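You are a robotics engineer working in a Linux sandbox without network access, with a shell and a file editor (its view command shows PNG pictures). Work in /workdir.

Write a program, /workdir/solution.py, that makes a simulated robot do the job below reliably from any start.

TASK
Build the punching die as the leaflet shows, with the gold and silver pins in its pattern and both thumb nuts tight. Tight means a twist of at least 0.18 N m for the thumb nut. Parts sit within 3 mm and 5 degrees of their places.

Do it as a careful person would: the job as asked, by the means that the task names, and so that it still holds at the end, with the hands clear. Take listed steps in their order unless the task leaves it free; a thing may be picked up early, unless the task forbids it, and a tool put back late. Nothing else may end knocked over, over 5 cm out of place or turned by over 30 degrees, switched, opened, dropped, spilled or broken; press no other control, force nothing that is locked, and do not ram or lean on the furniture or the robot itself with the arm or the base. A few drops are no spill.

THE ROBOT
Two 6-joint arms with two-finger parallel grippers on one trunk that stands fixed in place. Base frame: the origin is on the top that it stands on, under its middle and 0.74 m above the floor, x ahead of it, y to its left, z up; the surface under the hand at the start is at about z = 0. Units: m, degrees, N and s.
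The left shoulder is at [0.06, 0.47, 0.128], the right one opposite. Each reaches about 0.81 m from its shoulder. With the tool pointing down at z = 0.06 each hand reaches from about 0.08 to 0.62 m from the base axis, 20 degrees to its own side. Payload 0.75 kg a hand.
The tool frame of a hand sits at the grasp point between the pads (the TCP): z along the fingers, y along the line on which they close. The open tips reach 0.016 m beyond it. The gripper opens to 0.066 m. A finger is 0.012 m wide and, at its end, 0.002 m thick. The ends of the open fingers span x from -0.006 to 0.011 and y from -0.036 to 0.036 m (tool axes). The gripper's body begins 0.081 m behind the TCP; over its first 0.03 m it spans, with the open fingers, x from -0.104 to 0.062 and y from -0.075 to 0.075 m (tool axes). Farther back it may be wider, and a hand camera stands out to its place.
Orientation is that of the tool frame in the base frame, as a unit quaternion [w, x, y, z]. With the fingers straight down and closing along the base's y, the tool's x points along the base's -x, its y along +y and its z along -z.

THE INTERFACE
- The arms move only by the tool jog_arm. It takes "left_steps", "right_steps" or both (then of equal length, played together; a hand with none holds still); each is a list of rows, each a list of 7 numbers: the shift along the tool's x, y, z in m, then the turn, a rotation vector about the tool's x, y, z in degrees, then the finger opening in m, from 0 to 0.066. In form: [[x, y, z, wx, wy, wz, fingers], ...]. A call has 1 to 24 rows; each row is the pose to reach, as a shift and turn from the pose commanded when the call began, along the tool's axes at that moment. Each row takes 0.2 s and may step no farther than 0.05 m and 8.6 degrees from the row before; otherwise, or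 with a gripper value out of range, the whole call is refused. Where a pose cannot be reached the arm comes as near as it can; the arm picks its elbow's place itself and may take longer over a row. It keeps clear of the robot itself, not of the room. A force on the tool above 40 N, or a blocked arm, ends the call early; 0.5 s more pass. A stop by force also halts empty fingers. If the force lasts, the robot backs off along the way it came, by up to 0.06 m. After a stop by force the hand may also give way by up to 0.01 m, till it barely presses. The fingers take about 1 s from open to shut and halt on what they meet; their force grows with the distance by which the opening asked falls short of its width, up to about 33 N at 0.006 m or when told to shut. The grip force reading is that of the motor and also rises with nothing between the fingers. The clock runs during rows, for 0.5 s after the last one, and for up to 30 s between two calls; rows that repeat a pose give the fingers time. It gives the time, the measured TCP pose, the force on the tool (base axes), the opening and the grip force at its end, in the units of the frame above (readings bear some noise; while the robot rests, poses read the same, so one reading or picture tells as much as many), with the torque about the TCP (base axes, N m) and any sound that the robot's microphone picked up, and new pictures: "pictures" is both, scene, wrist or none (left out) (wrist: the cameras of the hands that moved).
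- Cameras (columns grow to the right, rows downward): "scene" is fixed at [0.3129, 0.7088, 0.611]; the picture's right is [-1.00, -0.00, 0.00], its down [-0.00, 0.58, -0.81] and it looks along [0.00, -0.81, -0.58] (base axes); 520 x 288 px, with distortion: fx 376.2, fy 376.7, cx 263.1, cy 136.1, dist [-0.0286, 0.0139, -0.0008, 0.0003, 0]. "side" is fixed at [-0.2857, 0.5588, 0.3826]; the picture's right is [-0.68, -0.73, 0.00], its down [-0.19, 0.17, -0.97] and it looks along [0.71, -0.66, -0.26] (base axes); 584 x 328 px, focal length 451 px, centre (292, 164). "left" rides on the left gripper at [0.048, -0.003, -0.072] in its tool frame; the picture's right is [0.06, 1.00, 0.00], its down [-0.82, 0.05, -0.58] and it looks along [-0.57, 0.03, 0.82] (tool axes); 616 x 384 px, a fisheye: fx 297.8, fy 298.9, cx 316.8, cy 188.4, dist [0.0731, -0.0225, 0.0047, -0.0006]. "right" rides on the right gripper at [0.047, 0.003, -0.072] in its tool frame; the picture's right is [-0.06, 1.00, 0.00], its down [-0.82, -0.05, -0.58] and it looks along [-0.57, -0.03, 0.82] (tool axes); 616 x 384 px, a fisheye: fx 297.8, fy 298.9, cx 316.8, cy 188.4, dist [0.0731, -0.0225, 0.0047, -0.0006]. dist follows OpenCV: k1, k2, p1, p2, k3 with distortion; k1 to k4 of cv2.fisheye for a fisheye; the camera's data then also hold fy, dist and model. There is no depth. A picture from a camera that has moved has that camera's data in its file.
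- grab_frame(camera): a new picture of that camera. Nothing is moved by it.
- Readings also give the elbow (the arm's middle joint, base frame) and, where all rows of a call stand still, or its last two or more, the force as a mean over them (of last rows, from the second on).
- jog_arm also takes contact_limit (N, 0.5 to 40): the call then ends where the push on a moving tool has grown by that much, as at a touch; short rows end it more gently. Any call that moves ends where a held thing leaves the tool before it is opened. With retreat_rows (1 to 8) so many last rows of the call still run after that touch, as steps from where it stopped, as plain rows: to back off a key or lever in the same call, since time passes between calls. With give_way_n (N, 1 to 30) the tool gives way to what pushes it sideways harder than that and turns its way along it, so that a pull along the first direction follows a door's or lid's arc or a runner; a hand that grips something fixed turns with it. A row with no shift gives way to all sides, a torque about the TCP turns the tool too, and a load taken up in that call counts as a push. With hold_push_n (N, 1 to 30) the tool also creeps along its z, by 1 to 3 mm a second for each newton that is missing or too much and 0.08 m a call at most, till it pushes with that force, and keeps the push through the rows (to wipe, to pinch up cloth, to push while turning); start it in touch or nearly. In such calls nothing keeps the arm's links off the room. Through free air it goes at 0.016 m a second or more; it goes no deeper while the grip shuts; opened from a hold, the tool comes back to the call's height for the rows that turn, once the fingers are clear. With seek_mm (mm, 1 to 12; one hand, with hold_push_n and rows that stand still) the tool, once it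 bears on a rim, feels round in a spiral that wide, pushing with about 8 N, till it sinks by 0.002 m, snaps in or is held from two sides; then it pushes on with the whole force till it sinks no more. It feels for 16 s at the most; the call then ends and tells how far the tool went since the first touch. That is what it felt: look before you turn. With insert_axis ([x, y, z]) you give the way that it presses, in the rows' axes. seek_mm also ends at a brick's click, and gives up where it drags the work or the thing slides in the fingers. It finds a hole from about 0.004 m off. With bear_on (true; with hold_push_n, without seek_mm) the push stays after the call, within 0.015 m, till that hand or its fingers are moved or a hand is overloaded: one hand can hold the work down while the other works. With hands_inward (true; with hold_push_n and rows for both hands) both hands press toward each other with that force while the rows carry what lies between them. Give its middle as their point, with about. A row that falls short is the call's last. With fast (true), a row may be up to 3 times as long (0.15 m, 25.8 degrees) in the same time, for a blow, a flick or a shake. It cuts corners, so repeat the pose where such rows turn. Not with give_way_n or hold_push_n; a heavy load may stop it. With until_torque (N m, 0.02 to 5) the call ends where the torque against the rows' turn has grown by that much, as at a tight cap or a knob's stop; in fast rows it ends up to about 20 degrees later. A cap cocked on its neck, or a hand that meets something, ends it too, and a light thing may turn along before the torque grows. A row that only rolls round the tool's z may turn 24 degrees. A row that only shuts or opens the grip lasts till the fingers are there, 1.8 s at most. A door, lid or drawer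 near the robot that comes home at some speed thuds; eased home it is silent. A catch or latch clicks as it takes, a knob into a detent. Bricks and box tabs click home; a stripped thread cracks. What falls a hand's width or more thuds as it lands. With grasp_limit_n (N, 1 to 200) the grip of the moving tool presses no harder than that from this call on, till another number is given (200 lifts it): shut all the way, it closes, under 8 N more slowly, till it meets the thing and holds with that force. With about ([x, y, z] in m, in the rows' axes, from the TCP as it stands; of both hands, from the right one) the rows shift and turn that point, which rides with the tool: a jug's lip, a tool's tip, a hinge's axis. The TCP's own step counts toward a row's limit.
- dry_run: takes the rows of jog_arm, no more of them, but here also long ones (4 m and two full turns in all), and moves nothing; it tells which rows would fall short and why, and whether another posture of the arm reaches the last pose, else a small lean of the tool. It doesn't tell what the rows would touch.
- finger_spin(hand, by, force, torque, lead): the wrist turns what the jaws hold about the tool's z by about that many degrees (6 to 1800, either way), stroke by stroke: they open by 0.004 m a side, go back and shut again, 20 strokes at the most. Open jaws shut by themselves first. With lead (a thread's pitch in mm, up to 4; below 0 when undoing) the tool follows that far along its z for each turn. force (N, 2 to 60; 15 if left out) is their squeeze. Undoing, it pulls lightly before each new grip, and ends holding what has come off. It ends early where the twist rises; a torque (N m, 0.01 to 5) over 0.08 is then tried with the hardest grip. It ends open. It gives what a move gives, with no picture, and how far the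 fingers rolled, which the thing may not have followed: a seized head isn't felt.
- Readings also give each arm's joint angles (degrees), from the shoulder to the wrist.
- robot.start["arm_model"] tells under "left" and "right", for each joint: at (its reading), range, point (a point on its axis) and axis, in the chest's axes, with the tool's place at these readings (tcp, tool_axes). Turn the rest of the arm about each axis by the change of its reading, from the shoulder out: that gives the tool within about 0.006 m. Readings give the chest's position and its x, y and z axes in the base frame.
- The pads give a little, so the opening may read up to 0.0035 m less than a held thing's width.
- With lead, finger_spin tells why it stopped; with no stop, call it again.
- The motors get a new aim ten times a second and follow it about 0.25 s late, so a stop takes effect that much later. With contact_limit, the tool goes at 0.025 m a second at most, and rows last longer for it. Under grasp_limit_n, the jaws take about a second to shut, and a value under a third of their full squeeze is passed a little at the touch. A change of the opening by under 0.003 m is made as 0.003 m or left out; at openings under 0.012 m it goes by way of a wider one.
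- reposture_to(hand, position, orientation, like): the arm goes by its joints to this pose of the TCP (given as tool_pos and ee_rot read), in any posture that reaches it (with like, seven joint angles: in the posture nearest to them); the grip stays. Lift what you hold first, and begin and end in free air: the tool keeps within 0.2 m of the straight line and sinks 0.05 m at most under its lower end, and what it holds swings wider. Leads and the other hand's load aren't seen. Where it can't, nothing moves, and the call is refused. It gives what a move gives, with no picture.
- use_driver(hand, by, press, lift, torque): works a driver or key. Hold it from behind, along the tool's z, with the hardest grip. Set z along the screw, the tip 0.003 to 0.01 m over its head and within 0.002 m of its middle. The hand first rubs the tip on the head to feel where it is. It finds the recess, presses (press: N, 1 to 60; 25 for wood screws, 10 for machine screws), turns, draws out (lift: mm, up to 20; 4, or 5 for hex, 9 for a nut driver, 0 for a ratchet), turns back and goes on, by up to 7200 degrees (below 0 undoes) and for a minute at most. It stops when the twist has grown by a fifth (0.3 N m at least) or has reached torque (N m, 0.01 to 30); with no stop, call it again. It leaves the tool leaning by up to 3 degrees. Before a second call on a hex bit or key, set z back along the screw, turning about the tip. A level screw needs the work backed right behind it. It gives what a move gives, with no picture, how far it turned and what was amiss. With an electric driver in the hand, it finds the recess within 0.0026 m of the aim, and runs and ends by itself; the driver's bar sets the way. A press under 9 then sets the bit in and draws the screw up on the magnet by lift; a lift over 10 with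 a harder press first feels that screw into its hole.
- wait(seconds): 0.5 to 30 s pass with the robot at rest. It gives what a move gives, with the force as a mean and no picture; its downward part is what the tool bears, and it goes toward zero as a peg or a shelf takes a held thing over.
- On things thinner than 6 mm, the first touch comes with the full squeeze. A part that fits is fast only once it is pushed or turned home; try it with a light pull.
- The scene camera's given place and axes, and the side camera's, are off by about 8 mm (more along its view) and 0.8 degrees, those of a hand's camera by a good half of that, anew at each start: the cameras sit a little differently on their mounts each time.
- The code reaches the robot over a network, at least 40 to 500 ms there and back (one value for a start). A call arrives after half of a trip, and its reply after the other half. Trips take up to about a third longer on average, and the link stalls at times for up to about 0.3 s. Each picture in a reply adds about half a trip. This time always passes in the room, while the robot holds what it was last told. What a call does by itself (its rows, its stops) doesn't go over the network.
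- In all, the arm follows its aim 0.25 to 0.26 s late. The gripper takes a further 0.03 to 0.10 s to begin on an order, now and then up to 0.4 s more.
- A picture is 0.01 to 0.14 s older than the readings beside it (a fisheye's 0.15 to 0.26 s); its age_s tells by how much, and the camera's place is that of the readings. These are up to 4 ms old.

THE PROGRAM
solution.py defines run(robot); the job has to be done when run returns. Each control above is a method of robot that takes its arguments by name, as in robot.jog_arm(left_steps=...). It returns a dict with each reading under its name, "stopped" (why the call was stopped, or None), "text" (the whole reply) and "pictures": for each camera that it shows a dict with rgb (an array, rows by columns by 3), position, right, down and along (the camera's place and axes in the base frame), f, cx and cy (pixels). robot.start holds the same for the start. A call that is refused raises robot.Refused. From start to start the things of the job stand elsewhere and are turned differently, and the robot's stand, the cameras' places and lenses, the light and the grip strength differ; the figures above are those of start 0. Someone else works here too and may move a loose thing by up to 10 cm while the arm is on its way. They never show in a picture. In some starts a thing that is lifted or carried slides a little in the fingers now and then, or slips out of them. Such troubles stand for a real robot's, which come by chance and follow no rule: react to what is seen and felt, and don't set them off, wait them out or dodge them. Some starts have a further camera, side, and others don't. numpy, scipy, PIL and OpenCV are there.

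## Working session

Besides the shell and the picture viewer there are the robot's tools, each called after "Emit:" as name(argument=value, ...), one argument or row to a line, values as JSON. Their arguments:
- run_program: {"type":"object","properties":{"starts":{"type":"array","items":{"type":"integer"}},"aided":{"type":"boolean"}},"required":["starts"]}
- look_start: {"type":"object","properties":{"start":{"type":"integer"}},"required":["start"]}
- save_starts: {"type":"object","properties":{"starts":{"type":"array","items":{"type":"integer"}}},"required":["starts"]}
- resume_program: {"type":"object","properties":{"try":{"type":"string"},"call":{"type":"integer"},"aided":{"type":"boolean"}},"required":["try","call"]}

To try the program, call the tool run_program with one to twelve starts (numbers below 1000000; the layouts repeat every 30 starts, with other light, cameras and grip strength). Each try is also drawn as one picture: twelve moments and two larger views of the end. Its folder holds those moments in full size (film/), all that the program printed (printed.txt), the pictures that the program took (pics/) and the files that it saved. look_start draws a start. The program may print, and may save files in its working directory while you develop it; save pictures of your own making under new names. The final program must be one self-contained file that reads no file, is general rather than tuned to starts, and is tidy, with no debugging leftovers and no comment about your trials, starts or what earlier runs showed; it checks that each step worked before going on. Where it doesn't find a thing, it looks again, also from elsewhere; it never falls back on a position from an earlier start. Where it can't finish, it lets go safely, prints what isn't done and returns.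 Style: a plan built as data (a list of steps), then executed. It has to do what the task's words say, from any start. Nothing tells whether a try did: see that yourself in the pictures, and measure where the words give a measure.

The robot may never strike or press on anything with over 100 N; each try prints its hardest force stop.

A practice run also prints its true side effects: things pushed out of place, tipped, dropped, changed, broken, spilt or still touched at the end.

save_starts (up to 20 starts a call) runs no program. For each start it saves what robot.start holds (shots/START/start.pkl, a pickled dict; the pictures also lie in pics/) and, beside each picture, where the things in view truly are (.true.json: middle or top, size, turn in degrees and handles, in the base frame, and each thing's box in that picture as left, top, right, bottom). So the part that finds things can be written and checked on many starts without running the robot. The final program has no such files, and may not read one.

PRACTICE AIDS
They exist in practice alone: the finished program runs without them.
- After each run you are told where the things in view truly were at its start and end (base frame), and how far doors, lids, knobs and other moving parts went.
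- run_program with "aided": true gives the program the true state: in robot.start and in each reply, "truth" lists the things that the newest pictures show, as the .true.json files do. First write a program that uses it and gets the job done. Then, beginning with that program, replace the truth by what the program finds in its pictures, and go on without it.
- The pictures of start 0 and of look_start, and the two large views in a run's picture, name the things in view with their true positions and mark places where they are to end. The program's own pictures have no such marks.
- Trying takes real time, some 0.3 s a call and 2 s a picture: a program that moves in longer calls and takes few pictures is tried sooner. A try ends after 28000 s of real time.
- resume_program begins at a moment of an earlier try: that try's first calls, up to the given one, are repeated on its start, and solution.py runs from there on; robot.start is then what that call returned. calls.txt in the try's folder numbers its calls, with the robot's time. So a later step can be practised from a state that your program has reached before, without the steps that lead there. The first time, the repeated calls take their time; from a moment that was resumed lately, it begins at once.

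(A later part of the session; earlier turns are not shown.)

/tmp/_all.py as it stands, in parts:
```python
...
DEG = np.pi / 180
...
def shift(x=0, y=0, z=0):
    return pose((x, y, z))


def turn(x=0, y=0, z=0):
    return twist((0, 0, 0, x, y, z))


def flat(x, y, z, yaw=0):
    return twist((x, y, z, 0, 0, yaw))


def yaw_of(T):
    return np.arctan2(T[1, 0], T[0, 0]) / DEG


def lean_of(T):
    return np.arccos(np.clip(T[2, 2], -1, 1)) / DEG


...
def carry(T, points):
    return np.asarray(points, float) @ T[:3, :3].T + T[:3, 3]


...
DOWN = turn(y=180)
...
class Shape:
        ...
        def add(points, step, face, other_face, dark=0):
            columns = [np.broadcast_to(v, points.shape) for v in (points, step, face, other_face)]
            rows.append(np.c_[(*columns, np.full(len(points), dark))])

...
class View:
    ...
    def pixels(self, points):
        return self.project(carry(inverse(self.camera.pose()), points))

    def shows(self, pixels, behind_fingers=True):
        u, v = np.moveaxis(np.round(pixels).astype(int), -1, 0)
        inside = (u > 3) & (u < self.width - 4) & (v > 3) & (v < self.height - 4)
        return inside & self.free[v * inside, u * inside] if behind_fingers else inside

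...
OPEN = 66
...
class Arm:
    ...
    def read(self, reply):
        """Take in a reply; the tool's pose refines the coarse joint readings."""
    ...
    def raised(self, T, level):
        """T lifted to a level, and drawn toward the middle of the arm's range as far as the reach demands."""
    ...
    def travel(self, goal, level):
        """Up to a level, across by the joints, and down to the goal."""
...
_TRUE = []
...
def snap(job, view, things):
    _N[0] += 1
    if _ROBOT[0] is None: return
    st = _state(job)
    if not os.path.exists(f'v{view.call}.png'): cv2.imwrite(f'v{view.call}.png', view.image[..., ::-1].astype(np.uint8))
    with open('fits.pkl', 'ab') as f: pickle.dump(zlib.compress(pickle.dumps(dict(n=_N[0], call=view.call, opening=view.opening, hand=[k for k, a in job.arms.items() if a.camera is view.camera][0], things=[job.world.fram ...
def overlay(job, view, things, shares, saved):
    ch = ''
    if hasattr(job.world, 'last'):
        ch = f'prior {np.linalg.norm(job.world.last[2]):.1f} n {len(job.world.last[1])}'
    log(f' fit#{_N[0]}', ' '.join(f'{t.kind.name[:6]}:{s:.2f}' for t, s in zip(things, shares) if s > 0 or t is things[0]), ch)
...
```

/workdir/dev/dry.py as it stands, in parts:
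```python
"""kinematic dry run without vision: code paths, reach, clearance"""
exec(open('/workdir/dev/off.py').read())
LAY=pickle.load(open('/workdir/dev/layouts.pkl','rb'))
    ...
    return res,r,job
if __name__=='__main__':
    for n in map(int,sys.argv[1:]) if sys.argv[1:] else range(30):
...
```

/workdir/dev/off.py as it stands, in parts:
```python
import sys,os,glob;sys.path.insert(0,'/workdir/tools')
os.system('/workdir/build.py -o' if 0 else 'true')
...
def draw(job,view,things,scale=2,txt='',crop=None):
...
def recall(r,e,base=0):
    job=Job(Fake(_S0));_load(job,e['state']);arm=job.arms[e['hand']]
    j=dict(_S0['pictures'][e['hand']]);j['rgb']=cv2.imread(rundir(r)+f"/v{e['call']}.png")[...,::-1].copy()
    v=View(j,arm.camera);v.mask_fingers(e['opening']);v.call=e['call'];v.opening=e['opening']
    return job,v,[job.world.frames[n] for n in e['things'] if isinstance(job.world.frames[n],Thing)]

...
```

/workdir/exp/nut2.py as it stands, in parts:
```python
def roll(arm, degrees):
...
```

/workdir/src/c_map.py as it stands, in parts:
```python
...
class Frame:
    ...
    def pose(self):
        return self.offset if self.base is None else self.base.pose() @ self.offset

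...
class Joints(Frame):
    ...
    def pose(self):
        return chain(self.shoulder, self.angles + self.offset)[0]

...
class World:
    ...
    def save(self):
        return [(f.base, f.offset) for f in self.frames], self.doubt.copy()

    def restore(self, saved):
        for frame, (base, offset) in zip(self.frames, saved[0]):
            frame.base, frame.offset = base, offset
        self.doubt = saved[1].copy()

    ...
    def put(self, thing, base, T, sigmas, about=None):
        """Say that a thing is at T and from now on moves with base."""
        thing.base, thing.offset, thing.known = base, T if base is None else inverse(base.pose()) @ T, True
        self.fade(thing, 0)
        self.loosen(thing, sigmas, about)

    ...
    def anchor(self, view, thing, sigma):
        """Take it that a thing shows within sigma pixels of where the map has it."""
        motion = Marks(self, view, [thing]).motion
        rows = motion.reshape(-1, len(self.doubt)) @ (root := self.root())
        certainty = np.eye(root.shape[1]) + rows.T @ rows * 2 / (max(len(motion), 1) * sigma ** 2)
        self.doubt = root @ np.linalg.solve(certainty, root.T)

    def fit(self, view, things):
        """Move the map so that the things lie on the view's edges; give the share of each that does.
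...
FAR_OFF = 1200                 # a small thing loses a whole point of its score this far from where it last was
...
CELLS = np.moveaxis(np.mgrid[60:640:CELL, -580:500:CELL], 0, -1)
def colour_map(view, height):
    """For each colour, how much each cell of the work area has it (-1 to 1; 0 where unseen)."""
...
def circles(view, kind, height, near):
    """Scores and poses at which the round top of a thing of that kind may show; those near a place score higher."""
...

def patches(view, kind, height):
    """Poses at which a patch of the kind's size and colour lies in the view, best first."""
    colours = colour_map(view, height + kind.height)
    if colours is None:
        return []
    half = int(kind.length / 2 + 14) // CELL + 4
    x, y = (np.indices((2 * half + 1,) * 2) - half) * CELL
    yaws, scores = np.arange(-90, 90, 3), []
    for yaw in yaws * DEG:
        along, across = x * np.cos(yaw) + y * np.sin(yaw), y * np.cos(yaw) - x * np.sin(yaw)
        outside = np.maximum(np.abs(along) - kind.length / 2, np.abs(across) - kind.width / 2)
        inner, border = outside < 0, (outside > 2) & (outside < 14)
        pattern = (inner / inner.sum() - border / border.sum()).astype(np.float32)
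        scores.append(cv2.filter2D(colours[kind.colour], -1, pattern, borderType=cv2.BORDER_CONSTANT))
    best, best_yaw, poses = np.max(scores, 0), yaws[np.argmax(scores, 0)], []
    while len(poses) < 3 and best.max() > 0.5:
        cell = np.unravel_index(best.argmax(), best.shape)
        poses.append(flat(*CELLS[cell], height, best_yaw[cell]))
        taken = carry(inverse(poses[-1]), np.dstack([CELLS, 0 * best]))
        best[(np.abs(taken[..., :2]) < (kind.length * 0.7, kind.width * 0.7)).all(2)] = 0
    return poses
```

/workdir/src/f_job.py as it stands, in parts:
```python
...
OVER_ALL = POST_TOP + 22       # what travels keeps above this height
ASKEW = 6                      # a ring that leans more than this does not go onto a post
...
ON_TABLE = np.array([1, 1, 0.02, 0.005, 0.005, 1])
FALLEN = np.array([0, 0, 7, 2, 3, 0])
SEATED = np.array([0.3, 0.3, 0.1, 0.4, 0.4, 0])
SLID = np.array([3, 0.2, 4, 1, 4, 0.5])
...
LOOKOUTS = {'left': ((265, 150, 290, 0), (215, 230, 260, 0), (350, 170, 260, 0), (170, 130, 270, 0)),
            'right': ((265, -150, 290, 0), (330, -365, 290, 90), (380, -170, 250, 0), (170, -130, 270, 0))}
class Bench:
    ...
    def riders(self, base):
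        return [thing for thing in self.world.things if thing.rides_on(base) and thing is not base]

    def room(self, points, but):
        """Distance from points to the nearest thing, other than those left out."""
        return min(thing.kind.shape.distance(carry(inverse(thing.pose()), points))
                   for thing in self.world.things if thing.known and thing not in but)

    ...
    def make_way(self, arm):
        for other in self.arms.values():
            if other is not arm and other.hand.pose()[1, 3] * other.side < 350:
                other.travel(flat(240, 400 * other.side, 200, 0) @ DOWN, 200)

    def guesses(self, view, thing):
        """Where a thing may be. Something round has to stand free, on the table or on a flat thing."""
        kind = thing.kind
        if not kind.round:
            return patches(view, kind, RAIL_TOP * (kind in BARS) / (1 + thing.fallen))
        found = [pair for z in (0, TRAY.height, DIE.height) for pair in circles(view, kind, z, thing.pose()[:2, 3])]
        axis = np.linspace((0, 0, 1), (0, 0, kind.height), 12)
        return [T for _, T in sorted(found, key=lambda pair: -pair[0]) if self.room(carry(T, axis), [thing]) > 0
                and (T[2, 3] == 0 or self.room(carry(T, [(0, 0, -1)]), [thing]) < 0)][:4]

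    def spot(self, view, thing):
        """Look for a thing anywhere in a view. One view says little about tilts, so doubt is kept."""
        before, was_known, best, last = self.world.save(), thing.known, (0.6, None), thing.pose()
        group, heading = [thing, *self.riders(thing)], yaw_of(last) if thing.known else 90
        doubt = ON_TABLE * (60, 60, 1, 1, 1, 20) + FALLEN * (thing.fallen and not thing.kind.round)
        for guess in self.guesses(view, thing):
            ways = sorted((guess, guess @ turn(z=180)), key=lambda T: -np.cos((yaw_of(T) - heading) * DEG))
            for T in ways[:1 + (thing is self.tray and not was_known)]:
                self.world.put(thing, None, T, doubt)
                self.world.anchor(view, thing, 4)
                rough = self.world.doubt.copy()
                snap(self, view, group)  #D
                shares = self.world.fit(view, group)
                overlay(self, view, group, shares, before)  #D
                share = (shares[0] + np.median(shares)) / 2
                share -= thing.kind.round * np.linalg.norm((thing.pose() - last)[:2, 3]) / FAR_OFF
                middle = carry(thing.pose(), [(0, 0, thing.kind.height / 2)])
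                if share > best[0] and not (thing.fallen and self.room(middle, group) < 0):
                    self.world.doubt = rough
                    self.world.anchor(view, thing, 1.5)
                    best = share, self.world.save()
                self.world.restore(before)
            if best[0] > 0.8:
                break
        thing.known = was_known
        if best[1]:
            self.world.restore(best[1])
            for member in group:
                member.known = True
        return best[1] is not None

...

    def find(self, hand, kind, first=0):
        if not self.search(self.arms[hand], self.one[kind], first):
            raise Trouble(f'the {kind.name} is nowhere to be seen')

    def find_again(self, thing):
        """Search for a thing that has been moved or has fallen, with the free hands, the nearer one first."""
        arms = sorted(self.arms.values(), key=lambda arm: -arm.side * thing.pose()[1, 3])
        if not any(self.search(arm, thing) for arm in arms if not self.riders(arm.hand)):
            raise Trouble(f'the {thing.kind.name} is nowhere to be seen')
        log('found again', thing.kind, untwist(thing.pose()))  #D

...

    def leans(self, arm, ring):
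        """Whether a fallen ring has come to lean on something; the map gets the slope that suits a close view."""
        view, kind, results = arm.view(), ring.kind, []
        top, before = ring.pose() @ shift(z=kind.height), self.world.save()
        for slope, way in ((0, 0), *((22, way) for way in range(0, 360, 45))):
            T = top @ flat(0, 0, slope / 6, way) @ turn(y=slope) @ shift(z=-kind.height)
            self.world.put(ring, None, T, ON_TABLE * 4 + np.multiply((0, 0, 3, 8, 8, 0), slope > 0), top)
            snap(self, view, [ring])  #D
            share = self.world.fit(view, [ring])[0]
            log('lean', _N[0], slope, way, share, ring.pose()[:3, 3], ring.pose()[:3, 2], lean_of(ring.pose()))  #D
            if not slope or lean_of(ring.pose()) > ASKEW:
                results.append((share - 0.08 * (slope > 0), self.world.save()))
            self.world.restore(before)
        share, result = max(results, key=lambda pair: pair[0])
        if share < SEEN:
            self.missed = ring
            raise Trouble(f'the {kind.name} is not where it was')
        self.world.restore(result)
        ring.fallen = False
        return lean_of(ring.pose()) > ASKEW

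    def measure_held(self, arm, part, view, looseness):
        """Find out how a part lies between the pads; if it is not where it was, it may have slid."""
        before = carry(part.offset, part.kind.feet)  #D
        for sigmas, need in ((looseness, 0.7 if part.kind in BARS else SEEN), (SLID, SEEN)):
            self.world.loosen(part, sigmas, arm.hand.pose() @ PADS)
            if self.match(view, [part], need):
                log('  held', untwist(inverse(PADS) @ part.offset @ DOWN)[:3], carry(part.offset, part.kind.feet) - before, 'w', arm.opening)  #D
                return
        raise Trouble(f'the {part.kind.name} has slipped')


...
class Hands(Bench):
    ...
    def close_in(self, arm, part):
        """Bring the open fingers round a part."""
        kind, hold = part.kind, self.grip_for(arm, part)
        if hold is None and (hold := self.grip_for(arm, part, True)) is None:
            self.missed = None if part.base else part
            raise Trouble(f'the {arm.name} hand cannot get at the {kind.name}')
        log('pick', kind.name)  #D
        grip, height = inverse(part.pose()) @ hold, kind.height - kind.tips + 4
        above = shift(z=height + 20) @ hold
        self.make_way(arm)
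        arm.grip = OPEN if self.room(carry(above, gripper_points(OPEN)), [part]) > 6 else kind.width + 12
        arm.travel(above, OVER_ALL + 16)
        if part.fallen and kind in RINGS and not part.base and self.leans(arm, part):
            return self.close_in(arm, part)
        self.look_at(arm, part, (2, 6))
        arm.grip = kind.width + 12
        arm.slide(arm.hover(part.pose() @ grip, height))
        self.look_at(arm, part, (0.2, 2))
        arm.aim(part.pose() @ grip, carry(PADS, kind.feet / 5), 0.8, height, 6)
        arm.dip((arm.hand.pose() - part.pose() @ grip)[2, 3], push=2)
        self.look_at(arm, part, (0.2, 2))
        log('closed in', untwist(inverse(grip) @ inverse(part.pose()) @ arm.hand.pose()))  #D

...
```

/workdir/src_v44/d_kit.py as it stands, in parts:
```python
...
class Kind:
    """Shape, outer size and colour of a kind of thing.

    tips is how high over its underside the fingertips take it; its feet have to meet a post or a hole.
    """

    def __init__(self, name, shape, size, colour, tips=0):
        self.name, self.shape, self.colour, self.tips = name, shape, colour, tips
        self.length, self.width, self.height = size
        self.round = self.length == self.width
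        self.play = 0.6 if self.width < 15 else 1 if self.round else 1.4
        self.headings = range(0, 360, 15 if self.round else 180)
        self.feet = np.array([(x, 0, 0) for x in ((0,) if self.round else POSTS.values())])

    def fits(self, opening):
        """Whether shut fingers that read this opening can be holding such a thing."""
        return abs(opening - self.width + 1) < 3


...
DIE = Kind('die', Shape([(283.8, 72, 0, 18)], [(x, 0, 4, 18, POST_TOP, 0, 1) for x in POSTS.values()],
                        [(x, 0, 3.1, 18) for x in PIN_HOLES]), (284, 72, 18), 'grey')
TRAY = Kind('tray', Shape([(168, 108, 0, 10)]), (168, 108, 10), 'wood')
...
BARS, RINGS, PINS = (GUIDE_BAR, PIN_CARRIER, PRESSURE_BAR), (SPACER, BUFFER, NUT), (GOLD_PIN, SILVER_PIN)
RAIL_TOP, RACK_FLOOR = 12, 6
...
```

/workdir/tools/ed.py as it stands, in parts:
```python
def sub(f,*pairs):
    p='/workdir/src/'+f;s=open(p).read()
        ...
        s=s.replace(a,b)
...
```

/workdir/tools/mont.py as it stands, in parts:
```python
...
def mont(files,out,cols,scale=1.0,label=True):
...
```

View /workdir/v/m1.png

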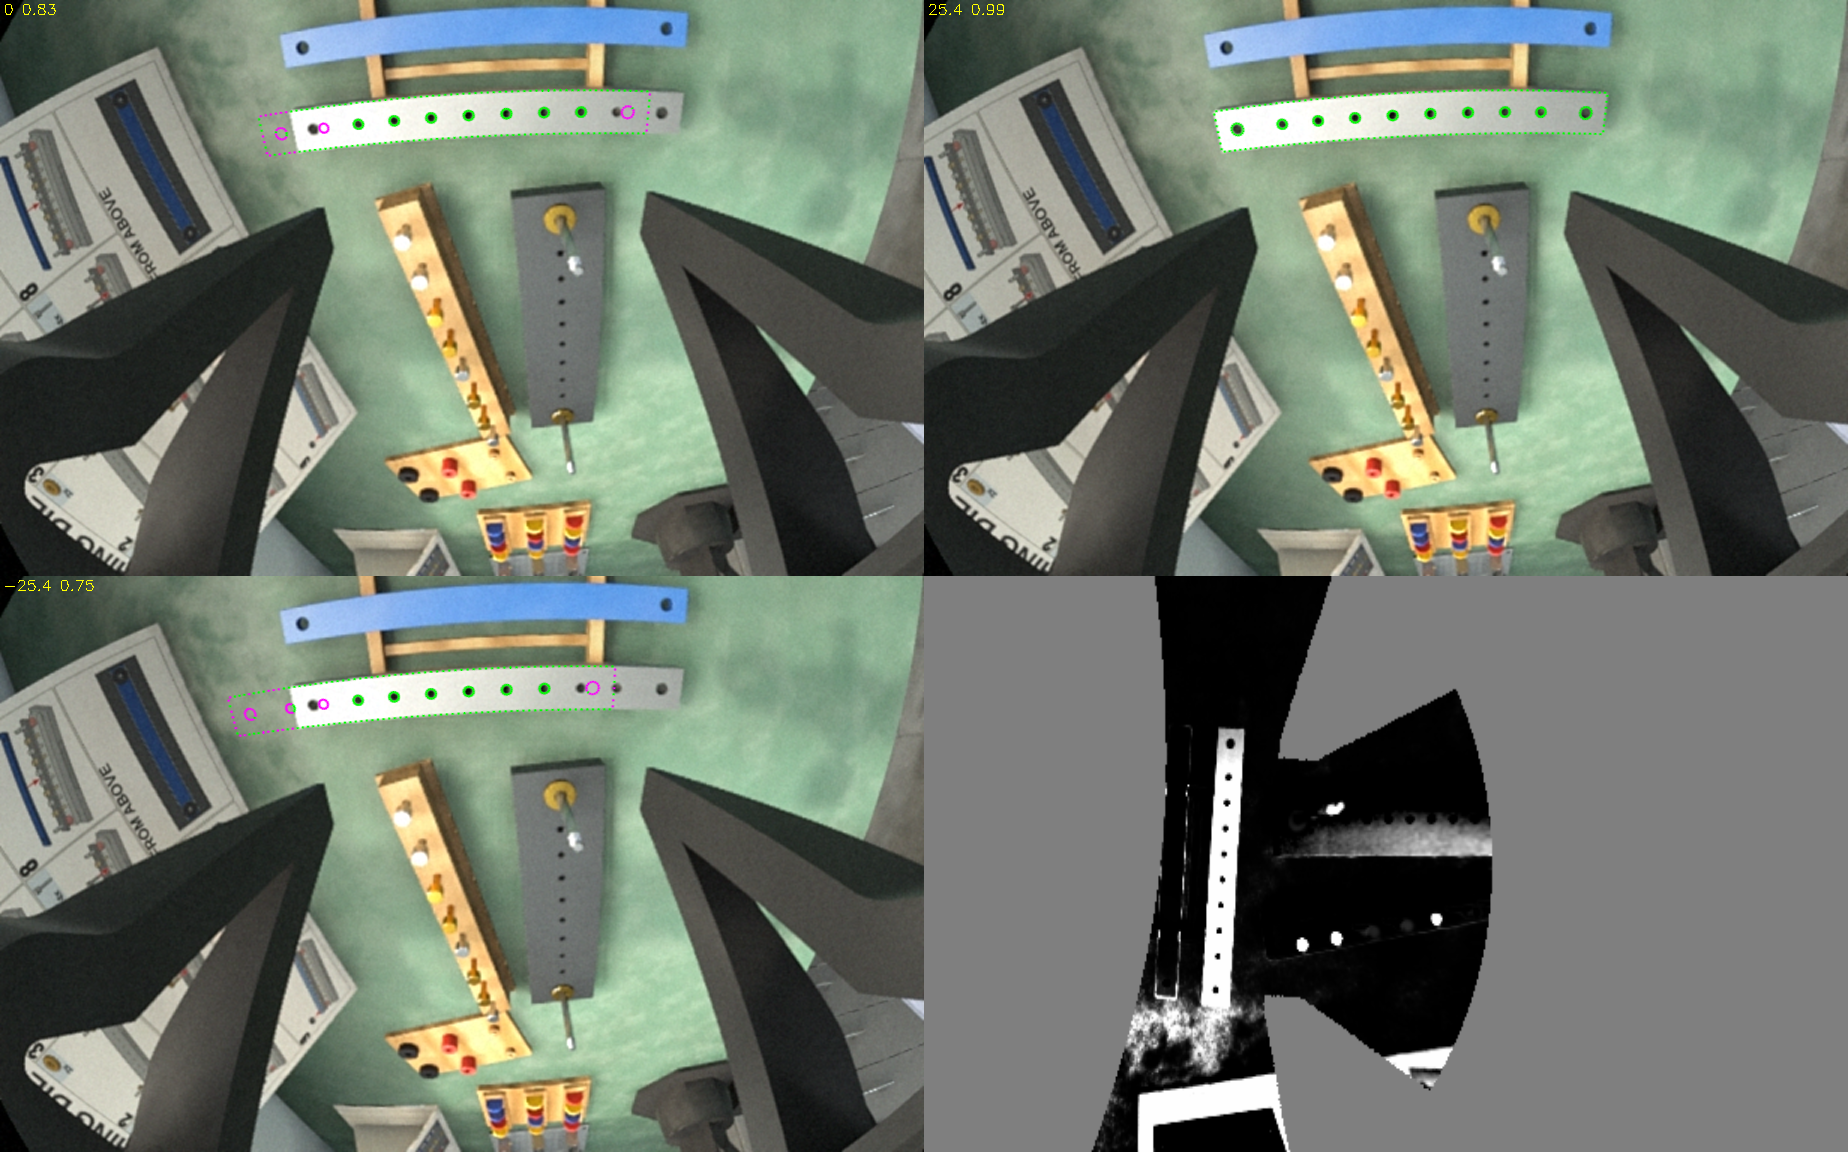

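```bash
cd /workdir
python3 - <<'EOF'
import sys,re;sys.path.insert(0,'/workdir/tools')
from ed import sub
s=open('/workdir/src/f_job.py').read()
a=s.index('    def leans(self, arm, ring):');b=s.index('    def measure_held(')
s=s[:a]+s[b:]
a=s.index('    def guesses(self, view, thing):');b=s.index('    def find(self, hand, kind, first=0):')
s=s[:a]+'''    def guesses(self, view, thing):
        """For each place at which a thing may be, the ways in which it may lie there."""
        kind, last = thing.kind, thing.pose()
        if not kind.round:
            base, heading = RAIL_TOP * (kind in BARS) / (1 + thing.fallen), yaw_of(last) if thing.known else 90
            for T in patches(view, kind.length, kind.width, kind.colour, base, kind.height):
                T = T @ turn(z=180 * (np.cos((yaw_of(T) - heading) * DEG) < 0))
                ways = [turn(z=180)] if kind is TRAY and not thing.known else [shift(-20), shift(20)]
                yield [T, *(T @ way for way in ways)]
            return
        found = [pair for z in (0, TRAY.height, DIE.height) for pair in circles(view, kind, z, last[:2, 3])]
        axis = np.linspace((0, 0, 1), (0, 0, kind.height), 12)
        free = [T for _, T in sorted(found, key=lambda pair: -pair[0]) if self.room(carry(T, axis), [thing]) > 0
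                and (T[2, 3] == 0 or self.room(carry(T, [(0, 0, -1)]), [thing]) < 0)]
        leaning = [flat(0, 0, kind.height + 4, way) @ turn(y=22) @ shift(z=-kind.height) for way in range(0, 360, 45)]
        for T in free[:4]:
            yield [T, *(T @ way for way in leaning if kind in RINGS)]
        if kind.tall:
            for T in patches(view, kind.height, kind.girth, kind.colour, 3, kind.girth / 2):
                yield [T @ turn(z=way) @ kind.on_side for way in ((0, 180) if kind in PINS else (0, 45, 90, 135))]

    def spot(self, view, thing):
        """Look for a thing anywhere in a view. One view says little about tilts, so doubt is kept."""
        before, was_known, best, last = self.world.save(), thing.known, (0.6, None), thing.pose()
        kind, group = thing.kind, [thing, *self.riders(thing)]
        for ways in self.guesses(view, thing):
            for T in ways:
                askew = lean_of(T) > ASKEW
                doubt = ON_TABLE * (60, 60, 1, 1, 1, 20) + TUMBLED * askew + FALLEN * (thing.fallen and kind in BARS)
                self.world.put(thing, None, T, doubt, flat(*carry(T, kind.middle), yaw_of(T)))
                self.world.anchor(view, thing, 4)
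                rough = self.world.doubt.copy()
                snap(self, view, group)  #D
                shares = self.world.fit(view, group)
                overlay(self, view, group, shares, before)  #D
                share = (shares[0] + np.median(shares)) / 2 - 0.08 * askew
                share -= kind.round * np.linalg.norm((thing.pose() - last)[:2, 3]) / FAR_OFF
                clear = self.room(carry(thing.pose(), [kind.middle]), group) > kind.tall * kind.girth / 4
                _TRUE.append((share, clear, askew, thing.pose()))  #D
                if share > best[0] and (clear or not thing.fallen):
                    self.world.doubt = rough
                    self.world.anchor(view, thing, 1.5)
                    best = share, self.world.save()
                self.world.restore(before)
            if best[0] > 0.8 and not kind.round:
                break
        thing.known = was_known
        if best[1]:
            self.world.restore(best[1])
            for member in group:
                member.known = True
        return best[1] is not None

    def overlook(self, arm, thing, closer):
        """A pose of the hand from which its camera has the whole length of a thing in view."""
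        x, y, _ = carry(thing.pose(), thing.kind.middle)
        bearing = np.arctan2(y - arm.joints.shoulder[1], x - arm.joints.shoulder[0]) / DEG
        if thing.kind.round:
            look = flat(x, y, OVER_ALL, bearing) @ shift(-45) if closer else flat(x, y, 260, bearing) @ shift(-70)
        else:
            look = flat(x, y, 260, bearing + (yaw_of(thing.pose()) - bearing) % 180 - 90) @ shift(-35)
        return arm.raised(look @ DOWN, 0)

    def search(self, arm, thing, first=0):
        """Look from one place after another until a thing has been seen from end to end, a small one from close by."""
        places = [flat(*place) @ DOWN for place in np.roll(LOOKOUTS[arm.name], -first, 0)]
        self.make_way(arm)
        arm.grip = OPEN
        for place in [None] * (thing.known or thing.fallen) + places:
            for closer in (False, True):
                arm.travel(self.overlook(arm, thing, closer) if closer or place is None else place, OVER_ALL + 60)
                view = arm.view()
                if not self.spot(view, thing):
                    break
                ends = carry(thing.pose(), [(x * thing.kind.length / 2, 0, thing.kind.height) for x in (-1, 1)])
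                if closer or (view.shows(view.pixels(ends)).all() and not thing.kind.round):
                    return True
        return False

'''+s[b:]
open('/workdir/src/f_job.py','w').write(s)
sub('f_job.py',
'''        if part.fallen and kind in RINGS and not part.base and self.leans(arm, part):
            return self.close_in(arm, part)
''','',
'''SEATED = np''','''TUMBLED = np.array([0, 0, 4, 8, 8, 0])
SEATED = np''',
'''        arms = sorted(self.arms.values(), key=lambda arm: -arm.side * thing.pose()[1, 3])
''','''        arms = sorted(self.arms.values(), key=lambda arm: -arm.side * thing.pose()[1, 3])
        thing.fallen |= thing.kind.round
''')
sub('c_map.py',
'''def patches(view, kind, height):
    """Poses at which a patch of the kind's size and colour lies in the view, best first."""
    colours = colour_map(view, height + kind.height)
''','''def patches(view, length, width, colour, base, height):
    """Poses at which a patch of that size and colour shows at a height over a base, best first."""
    colours = colour_map(view, base + height)
''',
'int(kind.length / 2 + 14)','int(length / 2 + 14)',
'np.abs(along) - kind.length / 2, np.abs(across) - kind.width / 2','np.abs(along) - length / 2, np.abs(across) - width / 2',
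'colours[kind.colour]','colours[colour]',
'flat(*CELLS[cell], height, best_yaw[cell])','flat(*CELLS[cell], base, best_yaw[cell])',
'(kind.length * 0.7, kind.width * 0.7)','(length * 0.7, width * 0.7)')
sub('d_kit.py',
'''    tips is how high over its underside the fingertips take it; its feet have to meet a post or a hole.
    """

    def __init__(self, name, shape, size, colour, tips=0):
        self.name, self.shape, self.colour, self.tips = name, shape, colour, tips
        self.length, self.width, self.height = size
        self.round = self.length == self.width
''','''    tips is how high over its underside the fingertips take it; its feet have to meet a post or a hole.
    A tall thing can fall over: on_side is its pose when it lies along x, and girth its mean thickness.
    """

    def __init__(self, name, shape, size, colour, tips=0):
        self.name, self.shape, self.colour, self.tips = name, shape, colour, tips
        self.length, self.width, self.height = size
        self.round, self.middle = self.length == self.width, np.array([0, 0, self.height / 2])
        self.tall, slender = self.round and self.height > 15, self.width < 15
        self.girth = 9 if slender else self.width
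        self.on_side = shift(z=self.girth / 2) @ turn(y=85 if slender else 90) @ shift(*-self.middle)
''',
'0.6 if self.width < 15 else','0.6 if slender else')
EOF
cat > dev/lying.py <<'EOF'
exec(open('/workdir/dev/off.py').read())
import re,time
def cases(r,lo,hi):
    F=fits(r);seen=set()
    for n,e in F.items():
        if lo<=e['call']<=hi and e['call'] not in seen and len(e['things'])==1: seen.add(e['call']);yield e
def test(r,lo,hi,near,ims):
    for e in cases(r,lo,hi):
        job,v,th=recall(r,e);t=th[0]
        if not t.kind.round or t.base is not None: continue
        job.world.put(t,None,shift(*near,0),ON_TABLE);t.known=False;t.fallen=True;_TRUE.clear();t0=time.time()
        ok=job.spot(v,t);m=carry(t.pose(),t.kind.middle)
        al=sorted(_TRUE,key=lambda a:-a[0]);oth=[a for a in al if a[1] and (np.linalg.norm(carry(a[3],t.kind.middle)-m)>8 or abs(a[3][:3,2]@t.pose()[:3,2])<.9)]
        print(r,e['call'],t.kind,'cam z %.0f'%v.camera.pose()[2,3],ok,m.round(1),'lean %.0f'%lean_of(t.pose()),'best %.2f'%max([a[0] for a in al if a[1]],default=0),'other',[(round(float(a[0]),2),int(lean_of(a[3]))) for a in oth[:2]],'%d fits %.1fs'%(len(al),time.time()-t0))
        ims.append(draw(job,v,[t],.75,f"{r} {e['call']} {ok}"))
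if __name__=='__main__':
    ims=[]
    for a in eval(sys.argv[1]): test(*a,ims)
    mont(ims[:16],'/workdir/v/m1.png',4)
EOF
python3 dev/lying.py "[('40/213',426,474,(234,-114)),('40/215',423,449,(233,-111)),('40/218',420,437,(230,-114)),('40/219',542,573,(296,-40)),('40/216',305,332,(213,6)),('40/217',241,259,(468,204))]"
```

```text
40/213 433 gold pin cam z 334 True [159.  -67.3   6.4] lean 83 best 0.70 other [(0.62, 0), (0.47, 0)] 10 fits 1.8s
40/213 436 gold pin cam z 151 True [161.4 -67.7   2.7] lean 82 best 0.75 other [(0.35, 0), (-0.2, 71)] 7 fits 1.0s
40/213 438 gold pin cam z 129 True [161.1 -67.6   3.3] lean 85 best 0.73 other [(0.29, 0), (-0.18, 91)] 7 fits 1.0s
40/213 444 gold pin cam z 330 True [159.9 -70.1   6.8] lean 80 best 0.73 other [(0.5, 0), (0.5, 0)] 9 fits 1.6s
40/213 446 gold pin cam z 359 False [ 234.  -114.    25.5] lean 0 best 0.38 other [(0.38, 89), (0.37, 91)] 8 fits 1.6s
40/213 449 gold pin cam z 361 False [ 234.  -114.    25.5] lean 0 best 0.53 other [(0.53, 86), (0.4, 86)] 7 fits 1.8s
40/213 451 gold pin cam z 316 False [ 234.  -114.    25.5] lean 0 best 0.47 other [(0.47, 88), (0.46, 88)] 10 fits 1.5s
40/213 453 gold pin cam z 338 True [137.8 -74.7  25.5] lean 0 best 0.68 other [(0.52, 0), (0.38, 0)] 10 fits 1.8s
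40/213 456 gold pin cam z 149 True [161.3 -67.7   2.3] lean 82 best 0.79 other [(0.39, 0), (-0.2, 92)] 7 fits 1.1s
40/213 462 gold pin cam z 330 True [160.1 -70.2   6.7] lean 81 best 0.79 other [(0.47, 85), (0.45, 0)] 10 fits 1.7s
40/213 464 gold pin cam z 357 False [ 234.  -114.    25.5] lean 0 best 0.41 other [(0.41, 81), (0.4, 85)] 8 fits 1.5s
40/213 467 gold pin cam z 358 False [ 234.  -114.    25.5] lean 0 best 0.51 other [(0.51, 84), (0.5, 87)] 7 fits 1.8s
40/213 469 gold pin cam z 318 False [ 234.  -114.    25.5] lean 0 best 0.45 other [(0.45, 85), (0.42, 91)] 10 fits 1.5s
40/213 471 gold pin cam z 336 True [137.6 -75.   25.5] lean 0 best 0.69 other [(0.54, 0), (0.51, 0)] 10 fits 1.7s
40/213 474 gold pin cam z 150 True [161.7 -68.1   3. ] lean 84 best 0.79 other [(0.38, 0), (-0.12, 86)] 7 fits 1.0s
40/215 430 gold pin cam z 340 True [ 182.5 -121.5   25.5] lean 0 best 0.68 other [(0.57, 0), (0.52, 87)] 8 fits 1.7s
40/215 432 gold pin cam z 166 True [ 212.9 -112.3    3.9] lean 84 best 0.78 other [(0.62, 0), (0.37, 64)] 10 fits 1.3s
40/215 438 gold pin cam z 338 True [ 212.  -112.1    6.7] lean 82 best 0.71 other [(0.56, 0), (0.5, 0)] 10 fits 1.7s
40/215 440 gold pin cam z 365 False [ 233.  -111.    25.5] lean 0 best 0.47 other [(0.47, 0), (0.43, 84)] 10 fits 1.5s
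40/215 443 gold pin cam z 365 False [ 233.  -111.    25.5] lean 0 best 0.56 other [(0.56, 84), (0.54, 86)] 8 fits 1.8s
40/215 445 gold pin cam z 324 True [ 342.2 -299.7    8.1] lean 84 best 0.66 other [(0.41, 92), (0.37, 82)] 10 fits 1.5s
40/215 447 gold pin cam z 344 True [ 211.  -111.7    6.3] lean 84 best 0.84 other [(0.73, 0), (0.54, 0)] 10 fits 1.7s
40/215 449 gold pin cam z 165 True [ 212.9 -112.1    3.8] lean 84 best 0.81 other [(0.6, 0), (0.31, 0)] 10 fits 1.2s
40/218 427 gold pin cam z 337 True [ 197.  -126.8    6.2] lean 84 best 0.85 other [(0.72, 0), (0.39, 0)] 10 fits 1.8s
40/218 429 gold pin cam z 163 True [ 195.7 -126.9    5.5] lean 84 best 0.82 other [(0.47, 101), (0.44, 81)] 10 fits 1.3s
40/218 435 gold pin cam z 336 True [ 198.7 -129.3    7.1] lean 84 best 0.78 other [(0.58, 0), (0.41, 0)] 9 fits 1.8s
40/218 437 gold pin cam z 163 True [ 195.5 -126.9    5.2] lean 84 best 0.78 other [(0.47, 97), (0.47, 97)] 9 fits 1.3s
40/219 553 silver pin cam z 337 False [296.  -40.   23.5] lean 0 best 0.41 other [(0.41, 0), (0.3, 0)] 8 fits 1.3s
40/219 555 silver pin cam z 369 False [296.  -40.   23.5] lean 0 best 0.39 other [(0.39, 0), (0.28, 85)] 10 fits 1.3s
40/219 558 silver pin cam z 370 False [296.  -40.   23.5] lean 0 best 0.50 other [(0.5, 0), (0.1, 83)] 8 fits 1.6s
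40/219 560 silver pin cam z 327 False [296.  -40.   23.5] lean 0 best 0.33 other [(0.33, 0), (0.29, 0)] 10 fits 1.3s
40/219 562 silver pin cam z 349 False [296.  -40.   23.5] lean 0 best 0.42 other [(0.42, 0), (0.24, 86)] 7 fits 1.3s
40/219 565 silver pin cam z 338 False [296.  -40.   23.5] lean 0 best 0.48 other [(0.48, 84), (0.46, 82)] 7 fits 1.3s
40/219 567 silver pin cam z 364 False [296.  -40.   23.5] lean 0 best 0.48 other [(0.48, 0), (0.38, 86)] 7 fits 1.3s
40/219 569 silver pin cam z 338 False [296.  -40.   23.5] lean 0 best 0.47 other [(0.47, 0), (0.42, 0)] 10 fits 1.3s
40/219 571 silver pin cam z 340 False [296.  -40.   23.5] lean 0 best 0.19 other [(0.19, 0), (-0.2, 86)] 7 fits 1.2s
40/219 573 silver pin cam z 347 False [296.  -40.   23.5] lean 0 best 0.46 other [(0.46, 0), (0.42, 0)] 10 fits 1.4s
40/216 314 buffer cam z 334 True [195.8   6.7  12.3] lean 88 best 0.70 other [(0.57, 95), (0.55, 18)] 48 fits 2.6s
40/216 317 buffer cam z 358 False [213.   6.  10.] lean 0 best 0.42 other [(0.42, 0), (0.39, 26)] 30 fits 2.0s
40/216 319 buffer cam z 333 True [192.2   7.8  12.4] lean 89 best 0.83 other [(0.57, 0), (0.49, 22)] 39 fits 2.8s
40/216 323 buffer cam z 340 True [192.4   6.3  12.8] lean 94 best 0.73 other [(0.54, 19), (0.5, 0)] 48 fits 3.3s
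40/216 326 buffer cam z 334 True [192.4   6.9  12.8] lean 89 best 0.84 other [(0.55, 0), (0.48, 17)] 48 fits 3.3s
40/216 328 buffer cam z 365 True [303.1 127.6  10. ] lean 0 best 0.65 other [(0.36, 25), (0.34, 24)] 48 fits 2.9s
40/216 332 buffer cam z 142 True [273.   14.7  28. ] lean 0 best 0.64 other [(0.52, 0), (0.48, 10)] 48 fits 2.9s
40/217 246 buffer cam z 341 True [473.1 186.9  20. ] lean 0 best 0.67 other [(0.51, 0), (0.5, 22)] 39 fits 3.1s
40/217 248 buffer cam z 148 True [472.6 184.3  17.6] lean 91 best 0.62 other [(0.44, 18), (0.44, 10)] 48 fits 3.1s
40/217 249 buffer cam z 148 False [468. 204.  10.] lean 0 best 0.58 other [(0.58, 90), (0.44, 0)] 48 fits 3.0s
40/217 255 buffer cam z 338 True [473.6 186.5  20. ] lean 0 best 0.69 other [(0.56, 0), (0.53, 23)] 48 fits 3.6s
40/217 257 buffer cam z 148 False [468. 204.  10.] lean 0 best 0.57 other [(0.57, 92), (0.48, 80)] 48 fits 3.1s
40/217 259 buffer cam z 126 True [473.6 184.9  18.2] lean 88 best 0.70 other [(0.47, 6), (0.45, 0)] 48 fits 2.9s
```

```bash
cd /workdir && wc -l src/*.py && cat src/d_kit.py
```

```text
  110 src/a_geom.py
  223 src/b_shape.py
  260 src/c_map.py
   65 src/d_kit.py
  235 src/e_arm.py
  624 src/f_job.py
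  105 src/z_dev.py
 1622 total
# ---------------------------------------------------------------- the kit

class Kind:
    """Shape, outer size and colour of a kind of thing.

    tips is how high over its underside the fingertips take it; its feet have to meet a post or a hole.
    A tall thing can fall over: on_side is its pose when it lies along x, and girth its mean thickness.
    """

    def __init__(self, name, shape, size, colour, tips=0):
        self.name, self.shape, self.colour, self.tips = name, shape, colour, tips
        self.length, self.width, self.height = size
        self.round, self.middle = self.length == self.width, np.array([0, 0, self.height / 2])
        self.tall, slender = self.round and self.height > 15, self.width < 15
        self.girth = 9 if slender else self.width
        self.on_side = shift(z=self.girth / 2) @ turn(y=85 if slender else 90) @ shift(*-self.middle)
        self.play = 0.6 if slender else 1 if self.round else 1.4
        self.headings = range(0, 360, 15 if self.round else 180)
        self.feet = np.array([(x, 0, 0) for x in ((0,) if self.round else POSTS.values())])

    def fits(self, opening):
        """Whether shut fingers that read this opening can be holding such a thing."""
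        return abs(opening - self.width + 1) < 3


POSTS = {'left': 121.9, 'right': -121.9}          # along the die, whose x points to the robot's left
POST_TOP, POST_STEP, PITCH = 92, 81, 1.25         # the threaded end is thinner than the post below the step
PIN_HOLES = (3.5 - np.arange(8)) * 25.4
RACK_HOLES = (3.5 - np.arange(8)) * 36


def ring_kind(name, radius, bore, height, chamfer, colour, tips, hub=0):
    shape = Shape(cylinders=[(0, 0, radius, hub, height, chamfer, chamfer)], rims=[(0, 0, bore, height - chamfer)])
    return Kind(name, shape, (2 * radius, 2 * radius, height), colour, tips)


def bar_kind(name, width, height, post_hole, pin_hole, colour, tips):
    holes = [(x, 0, post_hole, height) for x in POSTS.values()]
    holes += [(x, 0, pin_hole, height) for x in PIN_HOLES if pin_hole]
    shape = Shape([(273.8, width, 0, height)], **{'holes' if colour == 'light' else 'rims': holes})
    return Kind(name, shape, (273.8, width, height), colour, tips)


def pin_kind(name, length, colour):
    shape = Shape(cylinders=[(0, 0, 3, 0, length - 10, 0.6, 0), (0, 0, 6.4, length - 10, length, 0, 0.6)])
    return Kind(name, shape, (12.8, 12.8, length), colour, length - 8)


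DIE = Kind('die', Shape([(283.8, 72, 0, 18)], [(x, 0, 4, 18, POST_TOP, 0, 1) for x in POSTS.values()],
                        [(x, 0, 3.1, 18) for x in PIN_HOLES]), (284, 72, 18), 'grey')
TRAY = Kind('tray', Shape([(168, 108, 0, 10)]), (168, 108, 10), 'wood')
RACK = Kind('rack', Shape([(290, 48, 0, 6), (290, 32, 6, 30)]), (290, 48, 15), 'wood')
GUIDE_BAR = bar_kind('guide bar', 30, 14, 4.3, 3.3, 'light', -2)
PIN_CARRIER = bar_kind('pin carrier', 26, 8, 4.2, 3.1, 'black', -5)
PRESSURE_BAR = bar_kind('pressure bar', 23.8, 8, 4.5, 0, 'blue', -5)
SPACER = ring_kind('spacer', 12.55, 4.6, 5, 0.65, 'wood', 0.6)
BUFFER = ring_kind('buffer', 10.55, 4.55, 20, 1, 'red', 9)
NUT = ring_kind('thumb nut', 13.8, 4.2, 14, 0, 'black', 5, hub=4.3)
GOLD_PIN, SILVER_PIN = pin_kind('gold pin', 51, 'wood'), pin_kind('silver pin', 47, 'grey')
BARS, RINGS, PINS = (GUIDE_BAR, PIN_CARRIER, PRESSURE_BAR), (SPACER, BUFFER, NUT), (GOLD_PIN, SILVER_PIN)
RAIL_TOP, RACK_FLOOR = 12, 6
ON_TRAY = [(kind, shift(x, y, z)) for kind, x, z in ((SPACER, -60, 18), (BUFFER, 0, 10), (NUT, 60, 10))
           for y in (30, -30)]
```

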